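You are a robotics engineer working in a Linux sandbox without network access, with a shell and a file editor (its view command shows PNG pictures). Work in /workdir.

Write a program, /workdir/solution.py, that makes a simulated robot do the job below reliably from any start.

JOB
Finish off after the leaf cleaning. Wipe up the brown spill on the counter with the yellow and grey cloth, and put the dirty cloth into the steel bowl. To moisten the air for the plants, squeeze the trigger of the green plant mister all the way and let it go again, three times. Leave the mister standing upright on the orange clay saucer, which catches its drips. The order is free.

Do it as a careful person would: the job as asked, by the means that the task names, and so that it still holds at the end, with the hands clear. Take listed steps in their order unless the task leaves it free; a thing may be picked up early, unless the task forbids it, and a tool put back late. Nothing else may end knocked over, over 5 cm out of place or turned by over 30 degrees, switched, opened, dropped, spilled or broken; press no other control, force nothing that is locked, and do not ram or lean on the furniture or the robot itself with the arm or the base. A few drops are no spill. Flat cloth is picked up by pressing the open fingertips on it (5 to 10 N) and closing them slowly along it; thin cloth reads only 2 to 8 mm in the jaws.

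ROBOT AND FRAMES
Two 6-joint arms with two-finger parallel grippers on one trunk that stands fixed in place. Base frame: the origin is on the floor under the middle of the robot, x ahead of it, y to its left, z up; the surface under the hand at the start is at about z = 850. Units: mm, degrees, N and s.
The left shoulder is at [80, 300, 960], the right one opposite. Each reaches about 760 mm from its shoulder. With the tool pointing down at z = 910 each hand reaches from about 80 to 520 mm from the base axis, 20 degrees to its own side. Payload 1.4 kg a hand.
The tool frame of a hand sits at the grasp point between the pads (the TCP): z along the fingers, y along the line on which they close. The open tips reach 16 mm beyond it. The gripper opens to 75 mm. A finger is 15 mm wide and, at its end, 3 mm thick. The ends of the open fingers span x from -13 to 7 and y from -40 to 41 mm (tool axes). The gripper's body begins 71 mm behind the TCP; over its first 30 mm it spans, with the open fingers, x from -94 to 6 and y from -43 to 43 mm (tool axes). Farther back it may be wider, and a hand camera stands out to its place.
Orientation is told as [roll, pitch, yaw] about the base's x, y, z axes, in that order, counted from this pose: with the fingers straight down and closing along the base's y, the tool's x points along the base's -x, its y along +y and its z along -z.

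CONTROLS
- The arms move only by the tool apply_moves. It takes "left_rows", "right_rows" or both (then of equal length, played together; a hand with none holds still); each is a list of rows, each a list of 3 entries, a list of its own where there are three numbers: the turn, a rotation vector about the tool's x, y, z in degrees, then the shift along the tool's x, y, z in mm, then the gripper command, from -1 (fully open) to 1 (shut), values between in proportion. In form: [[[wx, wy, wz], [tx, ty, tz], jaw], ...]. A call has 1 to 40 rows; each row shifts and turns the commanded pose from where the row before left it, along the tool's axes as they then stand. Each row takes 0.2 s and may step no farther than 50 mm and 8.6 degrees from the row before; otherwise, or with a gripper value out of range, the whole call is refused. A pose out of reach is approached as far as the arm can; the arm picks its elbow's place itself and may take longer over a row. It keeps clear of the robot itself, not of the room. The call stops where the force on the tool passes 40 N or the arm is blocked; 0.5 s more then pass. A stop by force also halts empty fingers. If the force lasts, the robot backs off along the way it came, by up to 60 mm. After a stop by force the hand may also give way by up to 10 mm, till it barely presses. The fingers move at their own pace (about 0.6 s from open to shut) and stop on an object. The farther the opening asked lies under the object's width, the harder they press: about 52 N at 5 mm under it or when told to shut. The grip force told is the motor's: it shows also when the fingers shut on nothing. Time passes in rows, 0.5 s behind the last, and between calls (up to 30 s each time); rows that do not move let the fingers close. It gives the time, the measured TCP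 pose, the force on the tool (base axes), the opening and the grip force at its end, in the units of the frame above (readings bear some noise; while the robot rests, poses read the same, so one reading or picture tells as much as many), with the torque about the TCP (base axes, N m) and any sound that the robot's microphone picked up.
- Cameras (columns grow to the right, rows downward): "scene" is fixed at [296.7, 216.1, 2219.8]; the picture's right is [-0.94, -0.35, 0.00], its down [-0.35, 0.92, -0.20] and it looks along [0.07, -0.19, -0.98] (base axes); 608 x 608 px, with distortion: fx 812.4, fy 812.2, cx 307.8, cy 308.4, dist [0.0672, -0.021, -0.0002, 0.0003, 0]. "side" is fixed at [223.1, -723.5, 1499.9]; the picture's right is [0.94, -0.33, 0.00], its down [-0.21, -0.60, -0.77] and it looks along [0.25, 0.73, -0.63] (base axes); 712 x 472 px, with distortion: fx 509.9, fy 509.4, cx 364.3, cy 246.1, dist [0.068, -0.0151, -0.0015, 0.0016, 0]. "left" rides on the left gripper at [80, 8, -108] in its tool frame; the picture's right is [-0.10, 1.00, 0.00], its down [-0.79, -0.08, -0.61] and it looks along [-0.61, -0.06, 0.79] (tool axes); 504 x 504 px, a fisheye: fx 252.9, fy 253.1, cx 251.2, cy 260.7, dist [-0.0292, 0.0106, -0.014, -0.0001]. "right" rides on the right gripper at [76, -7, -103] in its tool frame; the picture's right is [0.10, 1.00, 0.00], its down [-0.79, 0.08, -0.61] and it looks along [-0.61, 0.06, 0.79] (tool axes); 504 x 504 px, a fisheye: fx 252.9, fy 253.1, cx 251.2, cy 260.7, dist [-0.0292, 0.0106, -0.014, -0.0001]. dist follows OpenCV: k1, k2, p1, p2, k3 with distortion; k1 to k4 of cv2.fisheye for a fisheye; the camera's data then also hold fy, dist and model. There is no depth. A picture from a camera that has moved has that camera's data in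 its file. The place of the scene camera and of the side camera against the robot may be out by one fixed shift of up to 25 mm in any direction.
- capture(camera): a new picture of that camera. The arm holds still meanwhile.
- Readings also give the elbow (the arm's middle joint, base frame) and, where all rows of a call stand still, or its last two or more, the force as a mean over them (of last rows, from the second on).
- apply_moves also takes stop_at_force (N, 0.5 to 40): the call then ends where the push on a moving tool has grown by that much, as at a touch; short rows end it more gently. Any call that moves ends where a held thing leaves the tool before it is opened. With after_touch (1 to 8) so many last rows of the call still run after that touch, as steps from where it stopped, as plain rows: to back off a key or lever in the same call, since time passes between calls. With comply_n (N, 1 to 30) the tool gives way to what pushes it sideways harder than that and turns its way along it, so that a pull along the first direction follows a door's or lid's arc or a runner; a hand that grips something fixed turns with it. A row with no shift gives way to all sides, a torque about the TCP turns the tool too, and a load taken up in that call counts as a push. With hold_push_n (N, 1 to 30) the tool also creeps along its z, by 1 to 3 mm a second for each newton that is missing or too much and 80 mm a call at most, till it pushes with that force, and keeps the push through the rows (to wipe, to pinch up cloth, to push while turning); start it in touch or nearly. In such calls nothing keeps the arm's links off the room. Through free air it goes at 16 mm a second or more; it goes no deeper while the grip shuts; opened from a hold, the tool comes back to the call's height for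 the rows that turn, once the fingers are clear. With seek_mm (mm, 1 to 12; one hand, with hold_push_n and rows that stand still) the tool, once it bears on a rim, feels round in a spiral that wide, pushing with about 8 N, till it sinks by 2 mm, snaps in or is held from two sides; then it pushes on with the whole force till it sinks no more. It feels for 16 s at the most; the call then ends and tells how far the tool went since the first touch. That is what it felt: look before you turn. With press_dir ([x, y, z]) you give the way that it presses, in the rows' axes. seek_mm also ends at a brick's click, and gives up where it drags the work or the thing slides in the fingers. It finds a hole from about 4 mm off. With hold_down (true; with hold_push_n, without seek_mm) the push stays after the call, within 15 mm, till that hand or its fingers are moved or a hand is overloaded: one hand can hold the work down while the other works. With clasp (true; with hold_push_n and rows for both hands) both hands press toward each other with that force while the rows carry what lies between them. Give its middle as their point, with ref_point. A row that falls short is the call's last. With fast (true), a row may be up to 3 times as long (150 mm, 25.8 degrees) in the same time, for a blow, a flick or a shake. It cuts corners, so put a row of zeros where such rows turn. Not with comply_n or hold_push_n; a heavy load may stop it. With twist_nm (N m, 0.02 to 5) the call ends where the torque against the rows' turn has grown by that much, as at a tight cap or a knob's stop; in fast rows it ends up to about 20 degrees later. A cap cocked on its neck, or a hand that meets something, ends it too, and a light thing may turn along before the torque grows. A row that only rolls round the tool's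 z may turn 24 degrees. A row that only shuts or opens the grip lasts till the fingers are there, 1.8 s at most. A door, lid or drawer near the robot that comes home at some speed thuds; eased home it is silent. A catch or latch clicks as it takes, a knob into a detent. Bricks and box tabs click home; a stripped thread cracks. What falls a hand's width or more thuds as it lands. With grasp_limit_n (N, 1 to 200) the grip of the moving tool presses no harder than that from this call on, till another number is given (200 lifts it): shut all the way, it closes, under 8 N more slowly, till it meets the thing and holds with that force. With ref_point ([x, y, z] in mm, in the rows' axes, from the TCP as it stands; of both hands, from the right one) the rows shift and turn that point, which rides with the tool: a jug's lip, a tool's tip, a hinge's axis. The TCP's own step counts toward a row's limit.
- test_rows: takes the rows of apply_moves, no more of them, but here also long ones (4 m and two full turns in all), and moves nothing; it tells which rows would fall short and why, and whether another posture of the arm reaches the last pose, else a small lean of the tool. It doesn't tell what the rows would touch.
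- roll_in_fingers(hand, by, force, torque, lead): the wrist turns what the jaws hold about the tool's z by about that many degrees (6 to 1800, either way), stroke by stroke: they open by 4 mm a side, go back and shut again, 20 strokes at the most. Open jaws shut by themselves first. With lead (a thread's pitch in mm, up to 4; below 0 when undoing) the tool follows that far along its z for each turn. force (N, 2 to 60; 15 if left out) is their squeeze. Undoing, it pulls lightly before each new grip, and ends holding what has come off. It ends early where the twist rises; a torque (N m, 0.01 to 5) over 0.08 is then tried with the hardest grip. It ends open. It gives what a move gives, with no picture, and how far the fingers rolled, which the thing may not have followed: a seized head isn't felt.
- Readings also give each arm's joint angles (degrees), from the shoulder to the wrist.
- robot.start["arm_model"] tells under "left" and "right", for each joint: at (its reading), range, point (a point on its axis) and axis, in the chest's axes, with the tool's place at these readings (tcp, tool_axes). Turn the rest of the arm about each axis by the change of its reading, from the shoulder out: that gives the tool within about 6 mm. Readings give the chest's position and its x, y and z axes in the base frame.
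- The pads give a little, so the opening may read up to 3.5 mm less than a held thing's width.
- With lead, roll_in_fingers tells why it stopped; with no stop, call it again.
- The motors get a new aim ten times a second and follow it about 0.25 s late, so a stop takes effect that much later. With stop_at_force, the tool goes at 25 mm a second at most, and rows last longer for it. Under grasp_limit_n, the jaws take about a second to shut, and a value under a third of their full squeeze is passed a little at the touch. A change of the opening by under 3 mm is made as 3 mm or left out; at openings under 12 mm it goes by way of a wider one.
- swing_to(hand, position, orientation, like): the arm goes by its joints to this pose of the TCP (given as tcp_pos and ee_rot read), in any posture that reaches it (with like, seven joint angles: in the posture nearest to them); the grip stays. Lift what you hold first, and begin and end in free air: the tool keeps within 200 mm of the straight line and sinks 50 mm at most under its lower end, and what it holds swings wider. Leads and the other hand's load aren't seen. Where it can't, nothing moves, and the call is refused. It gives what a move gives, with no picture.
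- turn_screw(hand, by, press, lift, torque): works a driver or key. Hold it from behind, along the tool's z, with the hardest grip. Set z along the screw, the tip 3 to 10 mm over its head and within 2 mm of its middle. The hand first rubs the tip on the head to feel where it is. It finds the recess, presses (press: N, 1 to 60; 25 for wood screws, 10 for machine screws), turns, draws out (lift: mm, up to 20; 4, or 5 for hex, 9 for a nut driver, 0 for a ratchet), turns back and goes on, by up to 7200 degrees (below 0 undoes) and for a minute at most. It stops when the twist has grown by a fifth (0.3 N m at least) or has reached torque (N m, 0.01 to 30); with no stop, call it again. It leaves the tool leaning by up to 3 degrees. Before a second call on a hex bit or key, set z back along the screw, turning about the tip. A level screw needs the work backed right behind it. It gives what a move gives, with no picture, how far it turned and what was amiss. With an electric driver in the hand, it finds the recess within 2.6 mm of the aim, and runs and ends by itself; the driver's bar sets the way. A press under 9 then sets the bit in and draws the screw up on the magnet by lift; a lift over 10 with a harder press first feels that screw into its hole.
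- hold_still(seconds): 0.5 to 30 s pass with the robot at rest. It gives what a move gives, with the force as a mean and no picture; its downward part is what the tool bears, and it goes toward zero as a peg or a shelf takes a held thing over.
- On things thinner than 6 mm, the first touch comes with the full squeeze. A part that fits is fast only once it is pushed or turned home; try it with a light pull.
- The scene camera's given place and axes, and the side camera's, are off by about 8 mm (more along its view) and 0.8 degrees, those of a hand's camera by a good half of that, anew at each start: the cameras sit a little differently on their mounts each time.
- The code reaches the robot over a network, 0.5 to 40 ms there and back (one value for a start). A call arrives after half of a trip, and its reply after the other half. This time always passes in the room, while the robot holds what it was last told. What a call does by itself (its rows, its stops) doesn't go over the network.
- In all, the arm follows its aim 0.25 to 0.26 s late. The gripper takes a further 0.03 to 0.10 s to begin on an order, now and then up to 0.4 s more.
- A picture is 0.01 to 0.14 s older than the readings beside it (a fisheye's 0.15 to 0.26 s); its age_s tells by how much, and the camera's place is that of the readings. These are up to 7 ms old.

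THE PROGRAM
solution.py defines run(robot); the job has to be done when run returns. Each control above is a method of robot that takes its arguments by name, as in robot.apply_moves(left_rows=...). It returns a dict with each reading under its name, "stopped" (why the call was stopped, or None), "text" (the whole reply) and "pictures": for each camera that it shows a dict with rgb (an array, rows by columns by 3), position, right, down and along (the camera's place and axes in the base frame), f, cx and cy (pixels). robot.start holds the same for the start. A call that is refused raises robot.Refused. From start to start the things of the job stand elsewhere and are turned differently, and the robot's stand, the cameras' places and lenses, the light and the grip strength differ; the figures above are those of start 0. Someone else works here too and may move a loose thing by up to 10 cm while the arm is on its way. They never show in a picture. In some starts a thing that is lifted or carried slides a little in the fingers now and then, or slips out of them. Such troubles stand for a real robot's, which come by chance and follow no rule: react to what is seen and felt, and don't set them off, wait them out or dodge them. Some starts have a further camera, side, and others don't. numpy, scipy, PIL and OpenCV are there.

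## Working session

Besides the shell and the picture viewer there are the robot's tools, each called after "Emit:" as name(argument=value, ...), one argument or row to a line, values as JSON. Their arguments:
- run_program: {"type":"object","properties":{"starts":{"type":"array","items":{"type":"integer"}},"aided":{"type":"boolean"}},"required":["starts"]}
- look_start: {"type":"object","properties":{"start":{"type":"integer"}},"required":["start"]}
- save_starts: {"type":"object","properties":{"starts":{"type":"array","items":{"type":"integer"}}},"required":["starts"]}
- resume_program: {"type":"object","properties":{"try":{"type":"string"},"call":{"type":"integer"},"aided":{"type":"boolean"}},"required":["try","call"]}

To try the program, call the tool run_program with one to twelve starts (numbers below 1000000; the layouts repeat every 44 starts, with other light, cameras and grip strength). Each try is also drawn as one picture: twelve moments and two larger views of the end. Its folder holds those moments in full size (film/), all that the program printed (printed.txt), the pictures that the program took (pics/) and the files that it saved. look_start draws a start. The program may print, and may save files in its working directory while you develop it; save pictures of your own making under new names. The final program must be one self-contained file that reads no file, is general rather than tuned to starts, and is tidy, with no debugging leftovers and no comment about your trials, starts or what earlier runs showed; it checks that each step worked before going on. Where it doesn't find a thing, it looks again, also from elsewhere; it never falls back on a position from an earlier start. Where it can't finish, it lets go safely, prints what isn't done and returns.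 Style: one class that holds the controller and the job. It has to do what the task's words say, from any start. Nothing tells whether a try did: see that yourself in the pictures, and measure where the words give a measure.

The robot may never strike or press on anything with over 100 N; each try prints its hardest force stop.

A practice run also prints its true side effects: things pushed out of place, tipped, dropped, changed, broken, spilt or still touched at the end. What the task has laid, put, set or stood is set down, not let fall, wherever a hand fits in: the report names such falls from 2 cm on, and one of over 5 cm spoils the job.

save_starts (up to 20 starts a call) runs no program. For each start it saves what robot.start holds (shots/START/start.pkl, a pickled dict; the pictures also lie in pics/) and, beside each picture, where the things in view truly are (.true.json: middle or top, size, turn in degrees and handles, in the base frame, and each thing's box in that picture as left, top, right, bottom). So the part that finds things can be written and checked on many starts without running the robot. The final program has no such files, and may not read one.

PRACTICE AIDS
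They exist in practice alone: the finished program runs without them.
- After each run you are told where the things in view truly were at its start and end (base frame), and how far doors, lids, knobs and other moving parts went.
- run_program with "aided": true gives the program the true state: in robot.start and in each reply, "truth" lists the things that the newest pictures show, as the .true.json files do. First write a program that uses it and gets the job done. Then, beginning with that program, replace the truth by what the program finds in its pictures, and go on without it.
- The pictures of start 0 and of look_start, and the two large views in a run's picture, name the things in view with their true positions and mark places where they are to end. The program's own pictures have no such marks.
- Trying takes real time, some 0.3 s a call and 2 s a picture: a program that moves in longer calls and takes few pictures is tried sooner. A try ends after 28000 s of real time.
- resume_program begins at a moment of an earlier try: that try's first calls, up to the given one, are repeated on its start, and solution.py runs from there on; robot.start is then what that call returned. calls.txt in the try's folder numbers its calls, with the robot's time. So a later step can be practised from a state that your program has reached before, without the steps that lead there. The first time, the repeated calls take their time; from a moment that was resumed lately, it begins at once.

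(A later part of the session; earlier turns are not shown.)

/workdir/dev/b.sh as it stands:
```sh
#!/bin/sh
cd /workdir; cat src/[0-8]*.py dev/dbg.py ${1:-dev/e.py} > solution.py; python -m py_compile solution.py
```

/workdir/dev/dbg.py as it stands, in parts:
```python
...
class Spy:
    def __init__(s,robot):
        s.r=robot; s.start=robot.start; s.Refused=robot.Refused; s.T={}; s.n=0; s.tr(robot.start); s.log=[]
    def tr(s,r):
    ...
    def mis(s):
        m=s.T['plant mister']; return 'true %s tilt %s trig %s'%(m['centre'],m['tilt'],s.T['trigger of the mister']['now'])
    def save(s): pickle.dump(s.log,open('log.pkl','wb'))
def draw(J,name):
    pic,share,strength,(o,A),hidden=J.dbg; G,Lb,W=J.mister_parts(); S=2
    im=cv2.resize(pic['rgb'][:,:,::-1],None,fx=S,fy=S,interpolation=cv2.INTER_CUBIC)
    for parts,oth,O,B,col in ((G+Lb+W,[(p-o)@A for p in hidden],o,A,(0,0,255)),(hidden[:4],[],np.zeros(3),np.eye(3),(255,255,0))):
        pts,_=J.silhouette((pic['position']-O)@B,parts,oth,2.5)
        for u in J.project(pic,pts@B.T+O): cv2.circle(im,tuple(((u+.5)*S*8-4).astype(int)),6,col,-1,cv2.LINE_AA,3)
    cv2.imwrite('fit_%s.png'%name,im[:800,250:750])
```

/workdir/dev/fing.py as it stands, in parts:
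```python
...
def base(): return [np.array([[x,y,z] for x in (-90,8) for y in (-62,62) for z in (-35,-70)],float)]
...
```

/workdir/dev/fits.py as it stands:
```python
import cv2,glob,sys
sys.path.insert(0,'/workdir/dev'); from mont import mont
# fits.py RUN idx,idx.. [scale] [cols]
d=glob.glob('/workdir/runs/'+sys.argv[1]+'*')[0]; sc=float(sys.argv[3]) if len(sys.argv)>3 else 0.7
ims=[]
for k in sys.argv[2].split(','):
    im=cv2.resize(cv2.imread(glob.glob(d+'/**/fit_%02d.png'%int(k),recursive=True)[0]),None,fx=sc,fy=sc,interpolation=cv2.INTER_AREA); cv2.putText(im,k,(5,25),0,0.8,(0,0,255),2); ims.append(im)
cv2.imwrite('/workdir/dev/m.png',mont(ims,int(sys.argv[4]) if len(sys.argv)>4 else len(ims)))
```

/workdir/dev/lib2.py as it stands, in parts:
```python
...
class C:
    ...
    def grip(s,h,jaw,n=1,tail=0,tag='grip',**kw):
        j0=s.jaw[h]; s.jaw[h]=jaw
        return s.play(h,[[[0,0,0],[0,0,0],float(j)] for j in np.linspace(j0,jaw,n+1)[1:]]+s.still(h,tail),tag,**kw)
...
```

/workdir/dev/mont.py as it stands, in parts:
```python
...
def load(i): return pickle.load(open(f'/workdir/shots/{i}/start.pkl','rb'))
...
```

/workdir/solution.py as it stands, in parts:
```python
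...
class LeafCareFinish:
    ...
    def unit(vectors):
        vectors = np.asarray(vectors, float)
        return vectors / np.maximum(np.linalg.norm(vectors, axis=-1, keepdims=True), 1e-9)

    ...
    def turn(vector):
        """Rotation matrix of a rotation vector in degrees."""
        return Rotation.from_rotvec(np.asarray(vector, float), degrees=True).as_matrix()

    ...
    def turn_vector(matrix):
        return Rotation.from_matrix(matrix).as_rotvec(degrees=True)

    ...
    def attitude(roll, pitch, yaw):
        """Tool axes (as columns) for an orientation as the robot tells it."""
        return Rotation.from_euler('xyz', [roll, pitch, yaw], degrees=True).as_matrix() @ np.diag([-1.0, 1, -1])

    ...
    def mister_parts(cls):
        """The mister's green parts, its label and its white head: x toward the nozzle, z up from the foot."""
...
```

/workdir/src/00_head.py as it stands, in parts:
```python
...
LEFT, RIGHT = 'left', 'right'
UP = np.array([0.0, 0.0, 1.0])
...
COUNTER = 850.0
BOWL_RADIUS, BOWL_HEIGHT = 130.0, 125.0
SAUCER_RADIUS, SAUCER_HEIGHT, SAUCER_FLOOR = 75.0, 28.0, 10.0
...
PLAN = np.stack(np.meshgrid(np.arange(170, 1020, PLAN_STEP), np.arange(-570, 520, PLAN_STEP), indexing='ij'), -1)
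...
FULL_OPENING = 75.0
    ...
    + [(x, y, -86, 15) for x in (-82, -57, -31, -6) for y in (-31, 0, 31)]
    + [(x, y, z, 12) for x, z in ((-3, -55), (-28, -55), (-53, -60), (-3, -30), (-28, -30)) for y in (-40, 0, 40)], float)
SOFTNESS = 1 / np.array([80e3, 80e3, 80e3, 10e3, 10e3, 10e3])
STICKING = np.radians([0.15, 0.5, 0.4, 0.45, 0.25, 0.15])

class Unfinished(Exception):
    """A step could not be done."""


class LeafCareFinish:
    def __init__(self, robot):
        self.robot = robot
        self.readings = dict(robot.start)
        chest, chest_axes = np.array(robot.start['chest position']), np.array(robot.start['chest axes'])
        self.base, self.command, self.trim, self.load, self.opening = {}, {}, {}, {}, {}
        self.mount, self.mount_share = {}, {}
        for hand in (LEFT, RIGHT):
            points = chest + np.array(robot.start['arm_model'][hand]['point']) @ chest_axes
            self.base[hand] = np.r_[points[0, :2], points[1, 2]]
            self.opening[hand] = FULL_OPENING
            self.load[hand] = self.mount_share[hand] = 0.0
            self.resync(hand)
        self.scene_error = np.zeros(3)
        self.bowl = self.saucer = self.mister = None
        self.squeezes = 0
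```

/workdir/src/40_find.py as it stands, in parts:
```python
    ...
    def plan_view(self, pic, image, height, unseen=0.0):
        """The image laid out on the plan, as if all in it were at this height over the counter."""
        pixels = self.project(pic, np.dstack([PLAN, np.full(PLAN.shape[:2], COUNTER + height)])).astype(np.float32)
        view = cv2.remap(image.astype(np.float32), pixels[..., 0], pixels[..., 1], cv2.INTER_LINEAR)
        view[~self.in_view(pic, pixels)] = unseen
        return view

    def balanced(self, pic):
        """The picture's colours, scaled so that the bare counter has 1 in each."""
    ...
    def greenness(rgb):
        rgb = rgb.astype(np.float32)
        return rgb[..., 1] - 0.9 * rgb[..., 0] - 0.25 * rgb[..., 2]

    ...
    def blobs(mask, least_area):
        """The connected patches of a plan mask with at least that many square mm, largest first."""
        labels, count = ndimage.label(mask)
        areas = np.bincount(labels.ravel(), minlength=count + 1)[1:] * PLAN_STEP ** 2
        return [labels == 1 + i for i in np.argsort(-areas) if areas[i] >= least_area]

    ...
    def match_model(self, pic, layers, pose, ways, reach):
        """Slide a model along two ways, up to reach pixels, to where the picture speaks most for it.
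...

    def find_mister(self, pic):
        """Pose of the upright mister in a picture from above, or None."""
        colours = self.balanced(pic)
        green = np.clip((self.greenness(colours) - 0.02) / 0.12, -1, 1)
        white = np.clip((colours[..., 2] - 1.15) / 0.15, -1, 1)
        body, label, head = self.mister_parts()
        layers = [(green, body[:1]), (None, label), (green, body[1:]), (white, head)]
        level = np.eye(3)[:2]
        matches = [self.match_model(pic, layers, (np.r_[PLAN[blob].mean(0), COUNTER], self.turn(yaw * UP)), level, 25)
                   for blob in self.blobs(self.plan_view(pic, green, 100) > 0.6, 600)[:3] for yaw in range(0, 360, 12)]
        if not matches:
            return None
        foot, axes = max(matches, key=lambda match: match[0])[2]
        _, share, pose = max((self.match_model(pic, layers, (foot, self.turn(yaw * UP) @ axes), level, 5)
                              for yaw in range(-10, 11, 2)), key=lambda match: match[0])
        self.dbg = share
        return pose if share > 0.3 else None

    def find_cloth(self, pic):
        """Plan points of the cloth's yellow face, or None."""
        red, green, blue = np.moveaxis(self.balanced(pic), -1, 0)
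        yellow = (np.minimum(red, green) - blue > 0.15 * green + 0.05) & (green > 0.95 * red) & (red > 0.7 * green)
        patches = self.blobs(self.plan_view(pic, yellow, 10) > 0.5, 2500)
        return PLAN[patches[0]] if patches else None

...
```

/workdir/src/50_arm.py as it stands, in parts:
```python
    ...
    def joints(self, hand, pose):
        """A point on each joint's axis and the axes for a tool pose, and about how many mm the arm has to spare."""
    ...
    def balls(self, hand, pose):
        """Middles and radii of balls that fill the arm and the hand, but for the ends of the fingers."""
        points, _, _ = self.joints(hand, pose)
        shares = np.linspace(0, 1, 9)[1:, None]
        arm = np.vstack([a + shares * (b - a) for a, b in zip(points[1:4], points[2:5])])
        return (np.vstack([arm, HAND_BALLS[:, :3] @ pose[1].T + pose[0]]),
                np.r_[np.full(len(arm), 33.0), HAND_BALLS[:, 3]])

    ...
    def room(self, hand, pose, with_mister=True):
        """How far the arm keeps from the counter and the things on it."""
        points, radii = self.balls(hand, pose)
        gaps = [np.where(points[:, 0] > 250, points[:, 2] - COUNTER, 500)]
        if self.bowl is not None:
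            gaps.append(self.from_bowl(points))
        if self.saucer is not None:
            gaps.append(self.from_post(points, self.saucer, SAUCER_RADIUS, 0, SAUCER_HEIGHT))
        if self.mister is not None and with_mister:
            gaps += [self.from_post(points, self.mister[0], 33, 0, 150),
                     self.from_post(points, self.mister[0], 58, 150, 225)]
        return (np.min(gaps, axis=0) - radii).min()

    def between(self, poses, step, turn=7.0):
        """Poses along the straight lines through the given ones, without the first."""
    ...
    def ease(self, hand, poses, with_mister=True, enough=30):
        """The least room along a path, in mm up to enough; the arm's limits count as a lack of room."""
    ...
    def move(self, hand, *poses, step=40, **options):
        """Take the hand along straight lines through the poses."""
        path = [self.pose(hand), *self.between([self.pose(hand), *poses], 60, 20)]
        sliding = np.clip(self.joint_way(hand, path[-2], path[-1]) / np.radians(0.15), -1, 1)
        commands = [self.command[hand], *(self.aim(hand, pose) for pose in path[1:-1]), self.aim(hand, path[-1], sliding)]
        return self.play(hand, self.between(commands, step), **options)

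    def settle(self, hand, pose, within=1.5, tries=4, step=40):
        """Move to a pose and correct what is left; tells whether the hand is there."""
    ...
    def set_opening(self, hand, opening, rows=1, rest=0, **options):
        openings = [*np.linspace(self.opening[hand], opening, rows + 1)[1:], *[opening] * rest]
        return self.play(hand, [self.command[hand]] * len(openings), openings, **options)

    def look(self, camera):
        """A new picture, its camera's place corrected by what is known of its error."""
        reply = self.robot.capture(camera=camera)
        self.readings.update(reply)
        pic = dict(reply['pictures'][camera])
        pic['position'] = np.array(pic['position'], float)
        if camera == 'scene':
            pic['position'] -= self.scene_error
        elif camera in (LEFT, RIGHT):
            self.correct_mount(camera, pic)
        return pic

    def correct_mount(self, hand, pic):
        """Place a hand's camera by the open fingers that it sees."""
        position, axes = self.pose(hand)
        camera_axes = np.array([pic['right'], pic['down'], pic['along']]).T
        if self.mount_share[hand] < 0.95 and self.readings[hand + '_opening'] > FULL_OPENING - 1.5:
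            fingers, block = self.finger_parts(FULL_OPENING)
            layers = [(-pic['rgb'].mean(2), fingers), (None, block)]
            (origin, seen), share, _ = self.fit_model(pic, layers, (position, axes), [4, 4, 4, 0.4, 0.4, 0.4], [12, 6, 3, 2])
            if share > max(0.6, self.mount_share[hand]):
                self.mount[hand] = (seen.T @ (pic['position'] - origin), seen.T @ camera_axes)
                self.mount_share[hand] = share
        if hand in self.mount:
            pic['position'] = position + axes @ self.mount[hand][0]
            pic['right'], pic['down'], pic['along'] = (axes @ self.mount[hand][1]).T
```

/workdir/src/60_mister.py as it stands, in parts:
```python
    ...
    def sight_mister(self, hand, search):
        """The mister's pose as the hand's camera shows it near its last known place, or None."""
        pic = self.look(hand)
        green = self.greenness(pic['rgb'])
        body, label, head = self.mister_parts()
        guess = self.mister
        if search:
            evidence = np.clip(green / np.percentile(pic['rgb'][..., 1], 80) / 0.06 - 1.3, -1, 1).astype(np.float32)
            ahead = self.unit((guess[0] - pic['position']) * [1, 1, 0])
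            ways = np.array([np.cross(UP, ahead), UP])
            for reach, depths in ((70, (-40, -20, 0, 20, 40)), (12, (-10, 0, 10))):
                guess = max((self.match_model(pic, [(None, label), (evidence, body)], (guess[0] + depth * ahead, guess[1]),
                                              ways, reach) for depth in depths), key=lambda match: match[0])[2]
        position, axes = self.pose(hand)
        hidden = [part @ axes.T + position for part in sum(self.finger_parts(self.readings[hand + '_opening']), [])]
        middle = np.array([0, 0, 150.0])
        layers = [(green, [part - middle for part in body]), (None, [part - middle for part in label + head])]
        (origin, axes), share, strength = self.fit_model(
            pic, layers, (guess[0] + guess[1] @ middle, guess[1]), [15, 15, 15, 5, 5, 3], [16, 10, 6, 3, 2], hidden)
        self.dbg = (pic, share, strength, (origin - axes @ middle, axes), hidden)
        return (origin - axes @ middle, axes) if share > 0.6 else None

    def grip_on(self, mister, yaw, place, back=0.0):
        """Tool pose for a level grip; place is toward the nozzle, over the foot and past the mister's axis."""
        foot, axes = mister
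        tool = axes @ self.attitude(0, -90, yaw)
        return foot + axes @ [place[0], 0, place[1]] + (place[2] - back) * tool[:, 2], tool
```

View /workdir/dev/m.png

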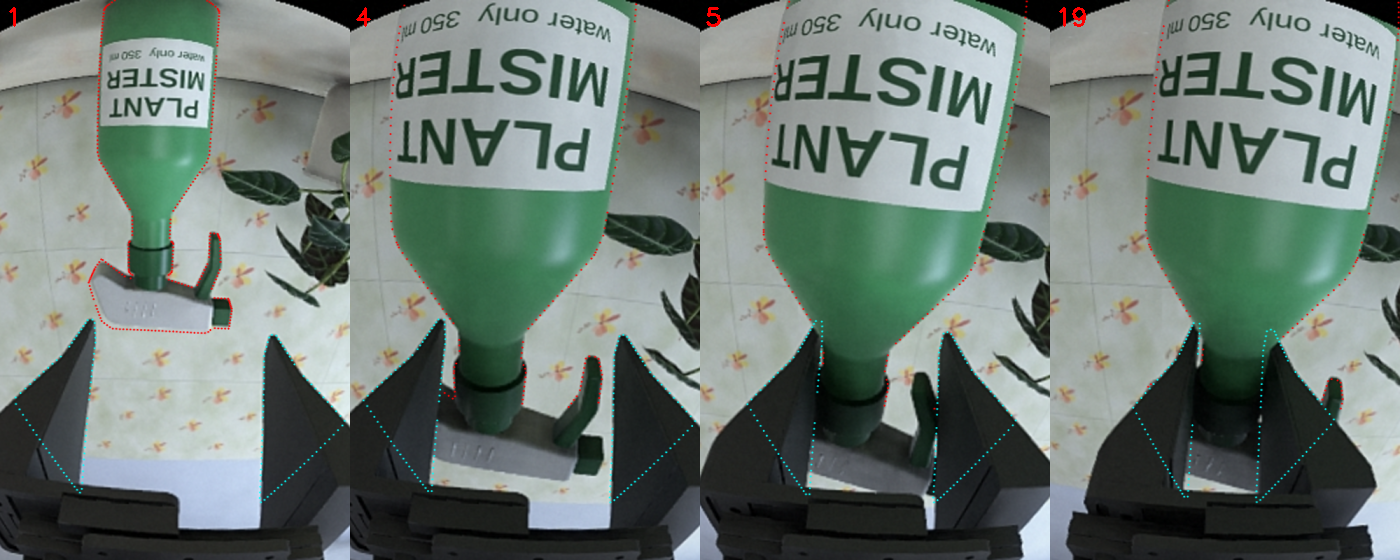

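```bash
cd /workdir
python - <<'E'
s=open('src/00_head.py').read()
s=s.replace("SOFTNESS = 1 / np.array([80e3, 80e3, 80e3, 10e3, 10e3, 10e3])","SOFTNESS = 1 / np.array([80e3, 68e3, 90e3, 11e3, 11e3, 11e3])")
s=s.replace('''        self.scene_error = np.zeros(3)
''','''        self.scene_error = {}
''')
s=s.replace('''

class Unfinished''','''
# Grips on the mister: toward its nozzle, over its foot and past its axis (mm).
TRIGGER_GRIP, COLLAR_GRIP = (17.0, 154.0, 2.0), (0.0, 154.0, 3.0)
COLLAR_OPENING = 46.0
STAND_OFF = 120.0
MISTER_WEIGHT = 3.6
CARRY_HEIGHT = 42.0
SQUEEZES = 3


class Unfinished''')
open('src/00_head.py','w').write(s)
s=open('src/50_arm.py').read()
s=s.replace('''        points, radii = self.balls(hand, pose)
        gaps = [np.where(points[:, 0] > 250, points[:, 2] - COUNTER, 500)]
''','''        points, radii = self.balls(hand, pose)
        gaps = [np.where((points[:, 0] > 250) & (np.linalg.norm(points - pose[0], axis=1) > 75), points[:, 2] - COUNTER, 500)]
''')
s=s.replace("fill the arm and the hand, but for the ends of the fingers.","fill the arm and the hand.")
s=s.replace('''    def look(self, camera):
        """A new picture, its camera's place corrected by what is known of its error."""''','''    def tool_pose(self, position, tilt, yaw):
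        """The tool leaning by tilt from straight down, its fingers pointing toward yaw."""
        return np.array(position, float), self.attitude(0, -tilt, yaw)

    @staticmethod
    def yaw_of(axes):
        return np.degrees(np.arctan2(-axes[0, 1], axes[1, 1]))

    def bearing(self, hand, place):
        return np.degrees(np.arctan2(*(place[:2] - self.base[hand][:2])[::-1]))

    def parking(self, hand):
        yaw = 15 if hand == LEFT else -40
        place = self.base[hand] + self.turn(yaw * UP) @ [260, 0, 0]
        return self.tool_pose([*place[:2], COUNTER + 230], 50, yaw)

    def travel(self, hand, goal):
        """Take the empty hand to a pose, by a way that keeps clear of things."""
        def above(pose, height, back):
            yaw, tilt = self.yaw_of(pose[1]), np.degrees(np.arccos(-pose[1][2, 2]))
            place = pose[0] - self.turn(yaw * UP) @ [back, 0, 0]
            return self.tool_pose([*place[:2], max(place[2], COUNTER + height)], np.clip(tilt, 0.7 * height - 85, 70), yaw)

        start = self.pose(hand)
        ways = [[goal]] + [[above(start, height, leave), above(goal, height, arrive), goal]
                           for height, leave, arrive in itertools.product((150, 210, 270), (0, 60), (0, 60))]
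        ways += [[above(goal, height, arrive), goal] for height in (150, 210, 270) for arrive in (0, 60)]
        enough = min(30, self.ease(hand, [start]), self.ease(hand, [goal]))

        def merit(way):
            length = sum(np.linalg.norm(b[0] - a[0]) for a, b in zip([start, *way], way))
            return self.ease(hand, [start, *way], enough=enough) - 0.01 * length

        way = max(ways, key=merit)
        if self.ease(hand, [start, *way]) < min(enough, 5) - 5:
            raise Unfinished(f'the {hand} hand has no clear way')
        self.trim[hand][:] = 0
        if self.move(hand, *way)['stopped']:
            raise Unfinished(f'the {hand} hand met something on its way')

    def park(self, hand):
        position, axes = self.pose(hand)
        if np.linalg.norm(position - self.parking(hand)[0]) > 25:
            if position[2] < COUNTER + 100:
                self.move(hand, (np.r_[position[:2], COUNTER + 150], axes), step=25)
            self.travel(hand, self.parking(hand))

    def look(self, camera, hand=None):
        """A new picture; the scene camera is placed so that it agrees with this hand's readings."""''')
s=s.replace("            pic['position'] -= self.scene_error\n","            pic['position'] -= self.error_for(hand)\n")
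s=s.replace('''    def correct_mount(''','''    def error_for(self, hand):
        return self.scene_error.get(hand, np.mean([*self.scene_error.values()] or [np.zeros(3)], axis=0))

    def views(self, hand):
        """Pictures of the counter, from ever more places."""
        yield self.look('scene', hand)
        for each in (hand, self.other(hand)):
            self.park(each)
        yield self.look('scene', hand)
        if 'side' in self.robot.start['pictures']:
            yield self.look('side')
        for each, yaw in ((LEFT, -30), (RIGHT, 30)):
            self.travel(each, self.tool_pose(self.base[each] + self.turn(yaw * UP) @ [330, 0, 220], 50, yaw))
            pic = self.look(each)
            self.park(each)
            yield pic

    def survey(self, hand, *names):
        """Find these things anew."""
        missing = list(names)
        for pic in self.views(hand):
            for name in list(missing):
                found = getattr(self, 'find_' + name)(pic)
                if found is not None:
                    setattr(self, name, found)
                    missing.remove(name)
            if not missing:
                return
        raise Unfinished('could not find the ' + ' and the '.join(missing))

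    @staticmethod
    def other(hand):
        return RIGHT if hand == LEFT else LEFT

    def correct_mount(''')
open('src/50_arm.py','w').write(s)
s=open('src/00_head.py').read()
s=s.replace("for y in (-40, 0, 40)], float)","for y in (-40, 0, 40)]\n    + [(-3, y, 4, 12) for y in (-30, 0, 30)], float)")
open('src/00_head.py','w').write(s)
s=open('src/60_mister.py').read()
s=s.replace("        return (origin - axes @ middle, axes) if share > 0.6 else None\n","        return (origin - axes @ middle, axes) if share > 0.6 and axes[2, 2] > 0.97 else None\n")
s+='''    def choose_grip(self, hand, mister, place):
        """The merit and the yaw against the mister of this hand's best grip."""
        def merit(yaw, skew):
            way = [self.grip_on(mister, yaw, place, back) for back in (STAND_OFF, 0)]
            return self.ease(hand, way, with_mister=False) - 0.7 * abs(skew)

        return max((merit(side + skew, skew), side + skew) for side in (-90, 90) for skew in (-12, -6, 0, 6, 12))

    @staticmethod
    def collar(mister):
        return mister[0] + 160 * mister[1][:, 2]

    def correct_scene(self, hand, seen):
        """Shift all that the scene camera has found so that its mister is where the hand sees it."""
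        error = (self.collar(self.mister) - self.collar(seen)) * [1, 1, 0]
        self.scene_error[hand] = self.error_for(hand) + error
        self.bowl, self.saucer, self.mister = self.bowl - error, self.saucer - error, seen

    def approach_mister(self, hand, yaw, place, opening):
        """Bring the fingers to just before the mister; tells whether it was found there."""
        self.opening[hand] = FULL_OPENING
        self.travel(hand, self.grip_on(self.mister, yaw, place, STAND_OFF))
        expected = self.mister
        self.survey(hand, 'mister', 'bowl', 'saucer')
        if np.linalg.norm(self.grip_on(self.mister, yaw, place, STAND_OFF)[0] - self.pose(hand)[0]) > 45:
            return False
        seen = self.sight_mister(hand, search=True)
        if seen is None or np.linalg.norm(self.collar(seen) - self.collar(self.mister)) > 70:
            return False
        self.correct_scene(hand, seen)
        self.opening[hand] = opening
        for back in (62, 32):
            way = [self.grip_on(self.mister, yaw, place, rest) for rest in (back, 0)]
            if self.ease(hand, way, with_mister=False) < 6:
                return False
            self.settle(hand, way[0], within=2.5, tries=3, step=20)
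            seen = self.sight_mister(hand, search=True)
            if seen is None or np.linalg.norm(self.collar(seen) - self.collar(self.mister)) > 18:
                return False
            self.correct_scene(hand, seen)
        return True

    def enclose_mister(self, hand, yaw, place):
        """Set the fingers on both sides of the collar, their sloping upper edge at the height of the trigger's knee."""
        for attempt in range(6):
            position = self.pose(hand)[0]
            foot, axes = self.mister
            goal = self.grip_on(self.mister, yaw, place)
            sink, aside, deeper = (position - goal[0]) @ goal[1]
            if abs(aside) < 3.5 and abs(sink) < 5 and abs(deeper) < 6 and abs(0.83 * deeper - sink) < 2.5 + 0.3 * attempt:
                return True
            if deeper < -15:
                self.settle(hand, self.grip_on(self.mister, yaw, place, 12), within=2, tries=3, step=10)
            self.settle(hand, goal, within=1.5, tries=2, step=8)
            seen = self.sight_mister(hand, search=False)
            if seen is None:
                return False
            self.mister = seen
        return False

    def withdraw(self, hand):
        """Draw the fingers back from the mister."""
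        position, axes = self.pose(hand)
        self.move(hand, *self.way_out((position, axes)), step=15)

    def way_out(self, pose):
        position, axes = pose
        ahead = self.unit(axes[:, 2] * [1, 1, 0])
        return [(position - 15 * ahead, axes), (position - 45 * ahead + 20 * UP, axes), (position - 75 * ahead + 70 * UP, axes)]

    def squeeze(self, hand):
        """Pull the trigger and let it go; tells whether it went all the way."""
        reply = self.set_opening(hand, 30, rows=4, rest=4)
        full = 'click' in reply['text'] or (44 < reply[hand + '_opening'] < 53 and reply[hand + '_gripper_force'] > 15)
        self.set_opening(hand, FULL_OPENING, rows=3, rest=3)
        return full

    def mist(self):
        for _ in range(7):
            self.survey(LEFT, 'mister', 'bowl', 'saucer')
            (merit, yaw), hand = max(((self.choose_grip(each, self.mister, TRIGGER_GRIP), each) for each in (LEFT, RIGHT)),
                                     key=lambda choice: choice[0][0] + 15 * (choice[1] == LEFT))
            if merit < 0:
                raise Unfinished('the trigger is out of reach')
            self.park(self.other(hand))
            if not self.approach_mister(hand, yaw, TRIGGER_GRIP, FULL_OPENING):
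                self.back_away(hand)
                continue
            while self.squeezes < SQUEEZES and self.enclose_mister(hand, yaw, TRIGGER_GRIP) and self.squeeze(hand):
                self.squeezes += 1
                seen = self.sight_mister(hand, search=True)
                if seen is None:
                    break
                self.mister = seen
            self.withdraw(hand)
            if self.squeezes == SQUEEZES:
                return
        raise Unfinished(f'the trigger was squeezed only {self.squeezes} times')

    def back_away(self, hand):
        if np.linalg.norm(self.pose(hand)[0] - self.collar(self.mister)) < 90:
            self.withdraw(hand)

    def held_at(self, hold, foot, yaw):
        """Tool pose that has the held mister upright with its foot there; hold is its pose in the tool frame."""
        tool = self.attitude(0, -90, yaw)
        upright = np.cross(tool @ hold[1][:, 2], self.vertical)
        tool = self.turn(np.degrees(upright)) @ tool
        return foot + 160 * UP - tool @ self.collar(hold), tool

    def set_down_choices(self, hand, hold, foot):
        """Merit and yaw of the ways to stand the held mister there and draw back, best first."""
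        choices = []
        for yaw in self.bearing(hand, foot) + np.arange(-72, 73, 6):
            pose = self.held_at(hold, foot, yaw)
            way = [(pose[0] + CARRY_HEIGHT * UP, pose[1]), pose, *self.way_out(pose)]
            choices.append((self.ease(hand, way, with_mister=False), yaw))
        now = self.yaw_of(self.pose(hand)[1])
        return sorted(choices, key=lambda choice: 0.03 * abs(choice[1] - now) - choice[0])

    def carry_way(self, hand, hold, foot, yaws):
        """The best low way to above this foot: its merit and its poses."""
        position, axes = self.pose(hand)
        start, start_yaw = (position + axes @ self.collar(hold)) * [1, 1, 0], self.yaw_of(axes)
        height = (self.floor + CARRY_HEIGHT) * UP
        goal = foot * [1, 1, 0]
        away = self.unit(((start + goal) / 2 - self.bowl) * [1, 1, 0])
        ways = []
        for (merit, yaw), bulge, turned in itertools.product(yaws, (0, 30, 60, 90), (0.5, 1, 0)):
            feet = [start, (start + goal) / 2 + bulge * away, goal]
            way = [self.held_at(hold, place + height, heading)
                   for place, heading in zip(feet, (start_yaw, start_yaw + turned * (yaw - start_yaw), yaw))]
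            passing = min(np.linalg.norm((pose[0] - self.bowl)[:2]) for pose in self.between(way, 20)) - BOWL_RADIUS - 40
            merit = min(merit, passing, self.ease(hand, way, with_mister=False))
            ways.append((merit - 0.03 * bulge - abs(turned - 0.5) - 0.03 * abs(yaw - start_yaw), way[1:]))
        return max(ways, key=lambda way: way[0])

    def gripping(self, hand):
        return 22 < self.readings[hand + '_opening'] < 34

    def check_hold(self, hand, hold):
        """The mister's pose in the tool frame as it is now."""
        position, axes = self.pose(hand)
        self.mister = position + axes @ hold[0], axes @ hold[1]
        seen = self.sight_mister(hand, search=True)
        return hold if seen is None else (axes.T @ (seen[0] - position), axes.T @ seen[1])

    def bear(self, hand, weight, pose, step=12):
        self.load[hand] = weight
        return self.move(hand, pose, step=step)

    def lift_mister(self, hand):
        """Shut the fingers on the collar and take the weight; returns the mister's pose in the tool frame, or None."""
        self.set_opening(hand, 0, rows=5, rest=3)
        seen = self.sight_mister(hand, search=False) if self.gripping(hand) else None
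        if seen is None:
            return None
        position, axes = self.pose(hand)
        self.floor, self.vertical = self.collar(seen)[2] - 160, seen[1][:, 2]
        self.bear(hand, MISTER_WEIGHT, (position, axes))
        self.settle(hand, (position + CARRY_HEIGHT * UP, axes), within=3, tries=3, step=12)
        return axes.T @ (seen[0] - position), axes.T @ seen[1]

    def stand_mister(self, hand, hold, foot):
        """Lower the mister till it bears on something; returns how much too high it stands."""
        goal = self.held_at(hold, foot, self.yaw_of(self.pose(hand)[1]))
        self.settle(hand, (goal[0] + 6 * UP, goal[1]), within=3, tries=2, step=8)
        self.trim[hand][:] = 0
        self.bear(hand, 0.0, goal, step=7)
        return self.pose(hand)[0][2] - goal[0][2]

    def let_go_mister(self, hand):
        self.trim[hand][:] = 0
        self.bear(hand, 0.0, self.pose(hand), step=8)
        self.set_opening(hand, self.readings[hand + '_opening'] - 5)
        self.set_opening(hand, COLLAR_OPENING, rows=4, rest=2)
        self.withdraw(hand)

    def carry_mister(self, hand, hold, foot=None, yaw=None):
        """Carry the held mister low to the saucer, or to the given foot and yaw, and stand it there."""
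        to_saucer = foot is None
        for _ in range(6):
            hold = self.check_hold(hand, hold)
            if not self.gripping(hand):
                return
            if to_saucer:
                pic = self.look('scene', hand)
                self.refresh(pic, 'saucer', 'bowl')
                foot = self.saucer + SAUCER_FLOOR * UP + self.head_error(pic)
                foot = foot - 4 * self.unit((foot - self.base[hand]) * [1, 1, 0])
            if np.linalg.norm((self.collar(self.mister) - foot)[:2]) < 6:
                break
            yaws = self.set_down_choices(hand, hold, foot)[:3] if to_saucer else [(30, yaw)]
            merit, way = self.carry_way(hand, hold, foot, yaws)
            if merit < -5:
                foot = self.collar(self.mister) * [1, 1, 0] + COUNTER * UP
                break
            if np.linalg.norm(way[1][0] - self.pose(hand)[0]) > 60:
                self.move(hand, way[0], (way[1][0] + 50 * self.unit(way[0][0] - way[1][0]), way[1][1]), step=20)
            if self.gripping(hand):
                self.settle(hand, way[1], within=3, tries=3, step=15)
        if self.gripping(hand):
            print('   too high by', self.stand_mister(hand, hold, foot + (self.floor - COUNTER) * UP))

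    def refresh(self, pic, *names):
        """Update those of these things that the picture shows."""
        for name in names:
            found = getattr(self, 'find_' + name)(pic)
            if found is not None:
                setattr(self, name, found)

    def head_error(self, pic):
        """How far the held mister's head lies by the hand's readings from where this picture has it."""
        share, pose = self.match_mister(pic, self.mister, 12, first_part=3)[1:]
        print('   head', '%.2f' % share, self.mister[0] - pose[0])
        return self.mister[0] - pose[0] if share > 0.35 else np.zeros(3)

    def staging_place(self, hand, hold):
        """Where and at what yaw this hand can stand the mister so that the other one reaches it."""
        choices = []
        for x, y, yaw in itertools.product(range(560, 720, 30), range(-120, 130, 30), range(-45, 46, 15)):
            foot = np.array([x, y, COUNTER])
            free = min(np.linalg.norm(foot - self.saucer) - SAUCER_RADIUS, np.linalg.norm(foot - self.bowl) - BOWL_RADIUS,
                       np.linalg.norm(self.cloth - foot[:2], axis=1).min() - 25,
                       np.linalg.norm(PLAN[self.spill] - foot[:2], axis=1).min()) - 45
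            way = np.linalg.norm((foot - self.mister[0])[:2])
            pose = self.held_at(hold, foot, yaw)
            if free < 10 or self.joints(hand, pose)[2] < 5:
                continue
            merit = min(free, self.ease(hand, [pose, *self.way_out(pose)], with_mister=False),
                        self.choose_grip(self.other(hand), (foot, pose[1] @ hold[1]), COLLAR_GRIP)[0])
            choices.append((merit - 0.03 * way - 0.05 * abs(yaw), foot, yaw))
        if not choices:
            raise Unfinished('there is no place to hand the mister over')
        return max(choices, key=lambda choice: choice[0])[1:]

    def on_saucer(self):
        return np.linalg.norm((self.mister[0] - self.saucer)[:2]) < 17

    def place_mister(self):
        for _ in range(9):
            self.survey(RIGHT, 'mister', 'bowl', 'saucer')
            if self.on_saucer():
                return
            tool = self.grip_on((np.zeros(3), np.eye(3)), -90, COLLAR_GRIP)
            hold, self.vertical = (-tool[0] @ tool[1], tool[1].T), UP
            hand = max((RIGHT, LEFT), key=lambda each: self.set_down_choices(each, hold, self.saucer)[0][0])
            merit, yaw = self.choose_grip(hand, self.mister, COLLAR_GRIP)
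            staging = ()
            if merit < 12 and self.choose_grip(self.other(hand), self.mister, COLLAR_GRIP)[0] > merit:
                hand = self.other(hand)
                merit, yaw = self.choose_grip(hand, self.mister, COLLAR_GRIP)
                tool = self.grip_on((np.zeros(3), np.eye(3)), yaw, COLLAR_GRIP)
                staging = self.staging_place(hand, (-tool[0] @ tool[1], tool[1].T))
            if merit < 0:
                raise Unfinished('the mister is out of reach')
            self.park(self.other(hand))
            if not self.approach_mister(hand, yaw, COLLAR_GRIP, COLLAR_OPENING):
                self.back_away(hand)
                continue
            hold = self.lift_mister(hand) if self.enclose_mister(hand, yaw, COLLAR_GRIP) else None
            if hold is not None:
                self.carry_mister(hand, hold, *staging)
            self.let_go_mister(hand)
            self.park(hand)
        raise Unfinished('the mister is not on the saucer')

'''
open('src/60_mister.py','w').write(s)
s=open('src/40_find.py').read()
a=s.index("    def find_mister"); b=s.index("    def find_cloth")
s=s[:a]+'''    def match_mister(self, pic, pose, reach, first_part=0):
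        """Match the mister, from one of its green parts upward, in a picture from above."""
        if 'green' not in pic:
            pic['green'] = np.clip((self.greenness(self.balanced(pic)) - 0.02) / 0.12, -1, 1)
            pic['white'] = np.clip((self.balanced(pic)[..., 2] - 1.15) / 0.15, -1, 1)
        body, label, head = self.mister_parts()
        layers = [(pic['green'], body[:1]), (None, label)] if first_part == 0 else []
        layers += [(pic['green'], body[max(first_part, 1):]), (pic['white'], head)]
        return self.match_model(pic, layers, pose, np.eye(3)[:2], reach)

    def find_mister(self, pic):
        """Pose of the upright mister in a picture from above, or None."""
        green = self.plan_view(pic, self.greenness(self.balanced(pic)), 100) > 0.1
        matches = [self.match_mister(pic, (np.r_[PLAN[blob].mean(0), COUNTER], self.turn(yaw * UP)), 25)
                   for blob in self.blobs(green, 600)[:3] for yaw in range(0, 360, 12)]
        if not matches:
            return None
        foot, axes = max(matches, key=lambda match: match[0])[2]
        _, share, pose = max((self.match_mister(pic, (foot, self.turn(yaw * UP) @ axes), 5)
                              for yaw in range(-10, 11, 2)), key=lambda match: match[0])
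        self.dbg = share
        return pose if share > 0.3 else None

'''+s[b:]
open('src/40_find.py','w').write(s)
E
cat >> dev/dbg.py <<'E'
def trace(J,S,names):
    def fmt(v):
        if isinstance(v,tuple) and len(v)==2 and getattr(v[1],'shape',0)==(3,3): return '%s/%s'%(v[0],J.turn_vector(v[1]))
        if isinstance(v,(tuple,list)): return '('+' '.join(fmt(x) for x in v[:4])+')'
        if isinstance(v,(float,np.floating)): return '%.1f'%v
        if isinstance(v,dict): return '.'
        if isinstance(v,np.ndarray) and v.size>9: return 'arr'
        return str(v)
    for n in names:
        def wrap(n,f):
            def g(*a,**k):
                r=f(*a,**k)
                if n=='sight_mister':
                    S.k=getattr(S,'k',0)+1; draw(J,'%02d'%S.k); P,R=J.pose(a[0]); o,A=J.dbg[3]
                    print('#%d'%S.n,'fit',S.k,a[0][0],'%.2f'%J.dbg[1],'foot',o,'rot',J.turn_vector(A@J.turn(-90*UP)),'TCP',A.T@(P-o),'op',J.readings[a[0]+'_opening'],S.mis() if S.T else '')
                else: print('#%d'%S.n,n,*[fmt(x) for x in a if isinstance(x,str)],'->',fmt(r))
                return r
            return g
        setattr(J,n,wrap(n,getattr(J,n)))
E
cat > dev/e.py <<'E'
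def run(robot):
    S=Spy(robot); J=LeafCareFinish(S)
    trace(J,S,'sight_mister approach_mister enclose_mister squeeze lift_mister carry_way staging_place let_go_mister on_saucer choose_grip'.split())
    try:
        J.park(LEFT); J.park(RIGHT); J.survey(LEFT,'cloth','spill')
        J.mist(); J.place_mister()
        print(J.scene_error, J.mister[0]-J.saucer)
        print('RESULT',np.subtract(S.T['plant mister']['centre'],S.T['plant saucer']['centre']),S.mis())
    finally: S.save()
E
dev/b.sh
```

```text
(no output)
```

Emit:
run_program(
  starts=[20],
  aided=true,
)

```text
start 20: the program crashed; ended at 14 s after 9 calls; force stops 0; side effects: none; picture: runs/010_start20/film.png
truly, at the start (base frame, mm): microfibre cloth middle [457.0, 140.0, 856.0], its own corners [[582.0, 62.0, 853.0], [598.0, 129.0, 858.0], [346.0, 79.0, 859.0], [323.0, 67.0, 854.0]], 57% lying open; steel mixing bowl middle [521.0, -265.0, 912.0], turned 88.0 degrees; trigger of the mister middle [660.0, 29.0, 1030.0], turned to -0.0 degrees (shut 0.0, open 20.0); plant mister middle [660.0, -10.0, 931.0], turned -90.0 degrees; plant saucer middle [772.0, -268.0, 864.0], turned 163.0 degrees; mid-height leaf at the front of the middle plant middle [543.0, 401.0, 1011.0], turned to 0.0 degrees (shut 0.0, open 55.0); wilted leaf middle [608.0, 370.0, 975.0], turned -90.0 degrees; largest low leaf at the front of the middle plant middle [560.0, 436.0, 988.0], turned to 0.0 degrees (shut 0.0, open 55.0); second largest low leaf at the front of the middle middle [578.0, 463.0, 982.0], turned to -0.0 degrees (shut 0.0, open 55.0); mid-height leaf at the front right of the middle p middle [624.0, 360.0, 1004.0], turned to 0.3 degrees (shut 0.0, open 55.0); stalk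 of the mid-height leaf at the front of the m middle [595.0, 429.0, 1003.0], turned to 0.1 degrees (shut 0.0, open -45.0); stalk of the largest low leaf at the front of the  middle [602.0, 438.0, 979.0], turned to 0.0 degrees (shut 0.0, open -45.0); low leaf at the front right of the left plant middle [380.0, 559.0, 952.0], turned to 0.5 degrees (shut 0.0, open 55.0); smallest low leaf at the front of the middle plant middle [621.0, 420.0, 984.0], turned to 0.0 degrees (shut 0.0, open 55.0); stalk of the second largest low leaf at the front  middle [611.0, 451.0, 977.0], turned to -0.0 degrees (shut 0.0, open -45.0); stalk of the mid-height leaf at the front right of middle [635.0, 401.0, 989.0], turned to 0.0 degrees (shut 0.0, open -45.0)
truly, at the end (base frame, mm): microfibre cloth middle [457.0, 140.0, 856.0], its own corners [[582.0, 62.0, 853.0], [598.0, 129.0, 858.0], [346.0, 79.0, 859.0], [323.0, 67.0, 854.0]], 57% lying open; steel mixing bowl middle [521.0, -265.0, 912.0], turned 88.0 degrees; trigger of the mister middle [660.0, 29.0, 1030.0], turned to -0.0 degrees (shut 0.0, open 20.0); plant mister middle [660.0, -10.0, 931.0], turned -90.0 degrees; plant saucer middle [772.0, -268.0, 864.0], turned 163.0 degrees; spray head of the mister middle [660.0, -1.0, 966.0], turned -90.0 degrees; low leaf at the front right of the back plant middle [720.0, 158.0, 923.0], turned to 0.0 degrees (shut 0.0, open 55.0); long leaf of the back plant middle [630.0, 230.0, 1054.0], turned to 0.4 degrees (shut 0.0, open 55.0); mid-height leaf at the front right of the back pla middle [762.0, 171.0, 1027.0], turned to 0.1 degrees (shut 0.0, open 55.0); stalk of the low leaf at the front right of the ba middle [758.0, 180.0, 977.0], turned to -0.0 degrees (shut 0.0, open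 -45.0); stalk of the long leaf of the back plant middle [722.0, 237.0, 1033.0], turned to 0.1 degrees (shut 0.0, open -45.0); stalk of the mid-height leaf at the front right of middle [786.0, 206.0, 1002.0], turned to 0.0 degrees (shut 0.0, open -45.0); smaller high leaf at the right of the back plant middle [800.0, 153.0, 1112.0], turned to 0.1 degrees (shut 0.0, open 55.0); low leaf at the front of the back plant middle [718.0, 270.0, 951.0], turned to 0.0 degrees (shut 0.0, open 55.0); larger high leaf at the right of the back plant middle [826.0, 155.0, 1074.0], turned to 0.0 degrees (shut 0.0, open 55.0); larger mid-height leaf at the right of the back pl middle [856.0, 114.0, 1005.0], turned to 0.5 degrees (shut 0.0, open 55.0)
truly, parts that move: trigger of the mister turns from 0 (shut) to 20 (open) degrees: -0 at the start, -0 to -0 on the way, -0 at the end; mid-height leaf at the front of the middle plant turns from 0 (shut) to 55 (open) degrees: 0 at the start, 0 to 0 on the way, 0 at the end; largest low leaf at the front of the middle plant turns from 0 (shut) to 55 (open) degrees: 0 at the start, 0 to 0 on the way, 0 at the end; second largest low leaf at the front of the middle turns from 0 (shut) to 55 (open) degrees: -0 at the start, -0 to -0 on the way, -0 at the end; mid-height leaf at the front right of the middle p turns from 0 (shut) to 55 (open) degrees: 0.3 at the start, 0.3 to 0.3 on the way, 0.3 at the end; stalk of the mid-height leaf at the front of the m turns from 0 (shut) to -45 (open) degrees: 0.1 at the start, 0.1 to 0.1 on the way, 0.1 at the end; stalk of the largest low leaf at the front of the  turns from 0 (shut) to -45 (open) degrees: 0 at the start, 0 to 0 on the way, 0 at the end; low leaf at the front right of the left plant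 turns from 0 (shut) to 55 (open) degrees: 0.5 at the start, 0.5 to 0.5 on the way, 0.5 at the end
#6 choose_grip left -> (30.0 -90)
#6 choose_grip right -> (30.0 -90)
Traceback (most recent call last):
  File "solution.py", line 984, in run
    J.mist(); J.place_mister()
    ~~~~~~^^
  File "solution.py", line 752, in mist
    if not self.approach_mister(hand, yaw, TRIGGER_GRIP, FULL_OPENING):
           ~~~~~~~~~~~~~~~~~~~~^^^^^^^^^^^^^^^^^^^^^^^^^^^^^^^^^^^^^^^
  File "solution.py", line 971, in g
    r=f(*a,**k)
  File "solution.py", line 693, in approach_mister
    seen = self.sight_mister(hand, search=True)
  File "solution.py", line 973, in g
    S.k=getattr(S,'k',0)+1; draw(J,'%02d'%S.k); P,R=J.pose(a[0]); o,A=J.dbg[3]
        ~~~~~~~~~~~~~~~~^~
TypeError: unsupported operand type(s) for +: 'function' and 'int'
```

```bash
cd /workdir; sed -i "s/S.k=getattr(S,'k',0)+1/S.k+=1/; s/s.T={}; s.n=0;/s.T={}; s.n=0; s.k=0;/" dev/dbg.py; dev/b.sh; wc -l src/*; python -m pyflakes solution.py 2>&1 | head
```

```text
   68 src/00_head.py
   32 src/10_geometry.py
  128 src/20_camera.py
   32 src/30_models.py
  127 src/40_find.py
  249 src/50_arm.py
  297 src/60_mister.py
  933 total
python3.13: No module named pyflakes
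```

Emit:
run_program(
  starts=[20],
  aided=true,
)

```text
start 20: the program ran to its end; ended at 81 s after 68 calls; force stops 0; side effects: none; picture: runs/011_start20/film.png
truly, at the start (base frame, mm): microfibre cloth middle [457.0, 140.0, 856.0], its own corners [[582.0, 62.0, 853.0], [598.0, 129.0, 858.0], [346.0, 79.0, 859.0], [323.0, 67.0, 854.0]], 57% lying open; steel mixing bowl middle [521.0, -265.0, 912.0], turned 88.0 degrees; trigger of the mister middle [660.0, 29.0, 1030.0], turned to -0.0 degrees (shut 0.0, open 20.0); plant mister middle [660.0, -10.0, 931.0], turned -90.0 degrees; plant saucer middle [772.0, -268.0, 864.0], turned 163.0 degrees; mid-height leaf at the front of the middle plant middle [543.0, 401.0, 1011.0], turned to 0.0 degrees (shut 0.0, open 55.0); wilted leaf middle [608.0, 370.0, 975.0], turned -90.0 degrees; largest low leaf at the front of the middle plant middle [560.0, 436.0, 988.0], turned to 0.0 degrees (shut 0.0, open 55.0); second largest low leaf at the front of the middle middle [578.0, 463.0, 982.0], turned to -0.0 degrees (shut 0.0, open 55.0); mid-height leaf at the front right of the middle p middle [624.0, 360.0, 1004.0], turned to 0.3 degrees (shut 0.0, open 55.0); stalk of the mid-height leaf at the front of the m middle [595.0, 429.0, 1003.0], turned to 0.1 degrees (shut 0.0, open -45.0); stalk of the largest low leaf at the front of the  middle [602.0, 438.0, 979.0], turned to 0.0 degrees (shut 0.0, open -45.0); low leaf at the front right of the left plant middle [380.0, 559.0, 952.0], turned to 0.5 degrees (shut 0.0, open 55.0); smallest low leaf at the front of the middle plant middle [621.0, 420.0, 984.0], turned to 0.0 degrees (shut 0.0, open 55.0); stalk of the second largest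 low leaf at the front  middle [611.0, 451.0, 977.0], turned to -0.0 degrees (shut 0.0, open -45.0); stalk of the mid-height leaf at the front right of middle [635.0, 401.0, 989.0], turned to 0.0 degrees (shut 0.0, open -45.0)
truly, at the end (base frame, mm): microfibre cloth middle [457.0, 140.0, 856.0], its own corners [[582.0, 62.0, 853.0], [598.0, 129.0, 858.0], [346.0, 79.0, 859.0], [323.0, 67.0, 854.0]], 57% lying open; steel mixing bowl middle [521.0, -265.0, 912.0], turned 88.0 degrees; trigger of the mister middle [741.0, -237.0, 1038.0], turned to -0.0 degrees (shut 0.0, open 20.0); plant mister middle [770.0, -263.0, 939.0], turned -43.0 degrees; plant saucer middle [772.0, -268.0, 864.0], turned 164.0 degrees; low leaf at the front right of the left plant middle [380.0, 559.0, 952.0], turned to 0.5 degrees (shut 0.0, open 55.0); dark leaf of the left plant middle [501.0, 513.0, 1040.0], turned to 0.8 degrees (shut 0.0, open 55.0); mid-height leaf at the front of the middle plant middle [543.0, 401.0, 1011.0], turned to 0.0 degrees (shut 0.0, open 55.0); mid-height leaf at the front right of the left pla middle [439.0, 581.0, 1027.0], turned to 0.0 degrees (shut 0.0, open 55.0); largest low leaf at the front of the middle plant middle [560.0, 436.0, 988.0], turned to 0.0 degrees (shut 0.0, open 55.0); smaller high leaf at the front of the left plant middle [386.0, 633.0, 1077.0], turned to 0.1 degrees (shut 0.0, open 55.0); high leaf at the front of the middle plant middle [569.0, 471.0, 1029.0], turned to 0.1 degrees (shut 0.0, open 55.0); second largest low leaf at the front of the middle middle [578.0, 463.0, 982.0], turned to -0.0 degrees (shut 0.0, open 55.0); wilted leaf middle [608.0, 370.0, 975.0], turned -90.0 degrees; stalk of the mid-height leaf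 at the front of the m middle [595.0, 429.0, 1003.0], turned to 0.1 degrees (shut 0.0, open -45.0); stalk of the largest low leaf at the front of the  middle [602.0, 438.0, 979.0], turned to 0.0 degrees (shut 0.0, open -45.0)
truly, parts that move: trigger of the mister turns from 0 (shut) to 20 (open) degrees: -0 at the start, -0 to 20 on the way, -0 at the end; mid-height leaf at the front of the middle plant turns from 0 (shut) to 55 (open) degrees: 0 at the start, 0 to 0 on the way, 0 at the end; largest low leaf at the front of the middle plant turns from 0 (shut) to 55 (open) degrees: 0 at the start, 0 to 0 on the way, 0 at the end; second largest low leaf at the front of the middle turns from 0 (shut) to 55 (open) degrees: -0 at the start, -0 to -0 on the way, -0 at the end; mid-height leaf at the front right of the middle p turns from 0 (shut) to 55 (open) degrees: 0.3 at the start, 0.3 to 0.3 on the way, 0.3 at the end; stalk of the mid-height leaf at the front of the m turns from 0 (shut) to -45 (open) degrees: 0.1 at the start, 0.1 to 0.1 on the way, 0.1 at the end; stalk of the largest low leaf at the front of the  turns from 0 (shut) to -45 (open) degrees: 0 at the start, 0 to 0 on the way, 0 at the end; low leaf at the front right of the left plant turns from 0 (shut) to 55 (open) degrees: 0.5 at the start, 0.5 to 0.5 on the way, 0.5 at the end
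859.2] rot [-1.9 -2.1  0.1] TCP [ 17.5  -2.7 153.1] op 74.9 true [661.0, -12.0, 931.0] tilt 0 trig -0.0
#18 enclose_mister left -> True
   #19 None ['heard: click']
#20 squeeze left -> True
#21 fit 5 l 0.90 foot [662.5 -10.7 858.8] rot [-1.8 -2.   0.7] TCP [ 14.   -4.2 153.2] op 74.9 true [660.0, -6.0, 931.0] tilt 0 trig -0.0
#21 enclose_mister left -> True
   #22 None ['heard: click']
#23 squeeze left -> True
#24 fit 6 l 0.90 foot [662.1  -8.2 858.6] rot [-1.7 -2.1  1.2] TCP [ 11.8  -5.4 152.9] op 74.9 true [660.0, -4.0, 931.0] tilt 0 trig -0.0
#27 fit 7 l 0.94 foot [660.6 -10.2 859.5] rot [-2.  -1.5  5.7] TCP [ 20.   -4.8 149.8] op 74.9 true [660.0, -4.0, 931.0] tilt 0 trig -0.0
#27 enclose_mister left -> True
   #28 None ['heard: click']
#29 squeeze left -> True
#30 fit 8 l 0.99 foot [660.4  -3.6 859.5] rot [-1.8 -1.4  9. ] TCP [ 13.   -3.7 147.9] op 74.9 true [660.0, 3.0, 931.0] tilt 0 trig -0.0
#32 on_saucer -> False
#32 choose_grip right -> (30.0 -90)
#36 fit 9 r 0.96 foot [657.9  14.6 866.9] rot [ 2.5 -3.  11.4] TCP [ -2.6 111.2 146.1] op 74.9 true [660.0, 3.0, 931.0] tilt 0 trig -0.0
#38 fit 10 r 0.98 foot [662.3  11.3 867.4] rot [ 2.6 -3.  10.1] TCP [  2.3  63.3 155.7] op 46.0 true [660.0, 3.0, 931.0] tilt 0 trig -0.0
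#42 fit 11 r 0.93 foot [660.1  10.8 866.6] rot [ 2.5 -3.4 10.3] TCP [  0.3  26.4 154.4] op 46.0 true [660.0, 3.0, 931.0] tilt 0 trig -0.0
#42 approach_mister right -> True
#46 fit 12 r 0.95 foot [663.    7.7 866.9] rot [ 2.5 -4.2 10. ] TCP [  2.9  -2.6 151.9] op 46.0 true [661.0, 2.0, 931.0] tilt 0 trig -0.0
#46 enclose_mister right -> True
#48 fit 13 r 1.00 foot [662.8   7.5 867.4] rot [ 1.5 -3.9 11.3] TCP [  0.1  -2.3 151.6] op 28.5 true [661.0, 3.0, 931.0] tilt 1 trig -0.0
#51 lift_mister right -> [151.6  -2.8  -0.2]/[-71.  -68.7  68.8]
#52 fit 14 r 1.00 foot [663.5   7.  912.4] rot [ 1.4 -3.9 11.6] TCP [  0.1  -2.  151.6] op 28.5 true [661.0, 3.0, 974.0] tilt 1 trig -0.0
   head 0.19 [ 7.1 -5.2  0. ]
#53 carry_way right -> (13.6 ([ 759.3  -98.3 1060.7]/[-33.7  81.7  35.3] [ 764.4 -267.9 1060.7]/[-33.7  81.7  35.3]))
#58 fit 15 r 0.98 foot [ 773.4 -266.3  907.9] rot [ 0.3 -4.2 46.2] TCP [  0.2  -2.5 151.9] op 28.5 true [771.0, -266.0, 974.0] tilt 1 trig -0.0
   head -0.12 [ 1.7 -5.3  0. ]
   too high by -6.343585333295778
#66 let_go_mister right -> None
#68 on_saucer -> True
{'left': array([ 12.9, -10.5,   0. ]), 'right': array([ 19.9, -10.3,   0. ])} [4.  3.9 0. ]
RESULT [-2.  5. 75.] true [770.0, -263.0, 939.0] tilt 0 trig -0.0
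```

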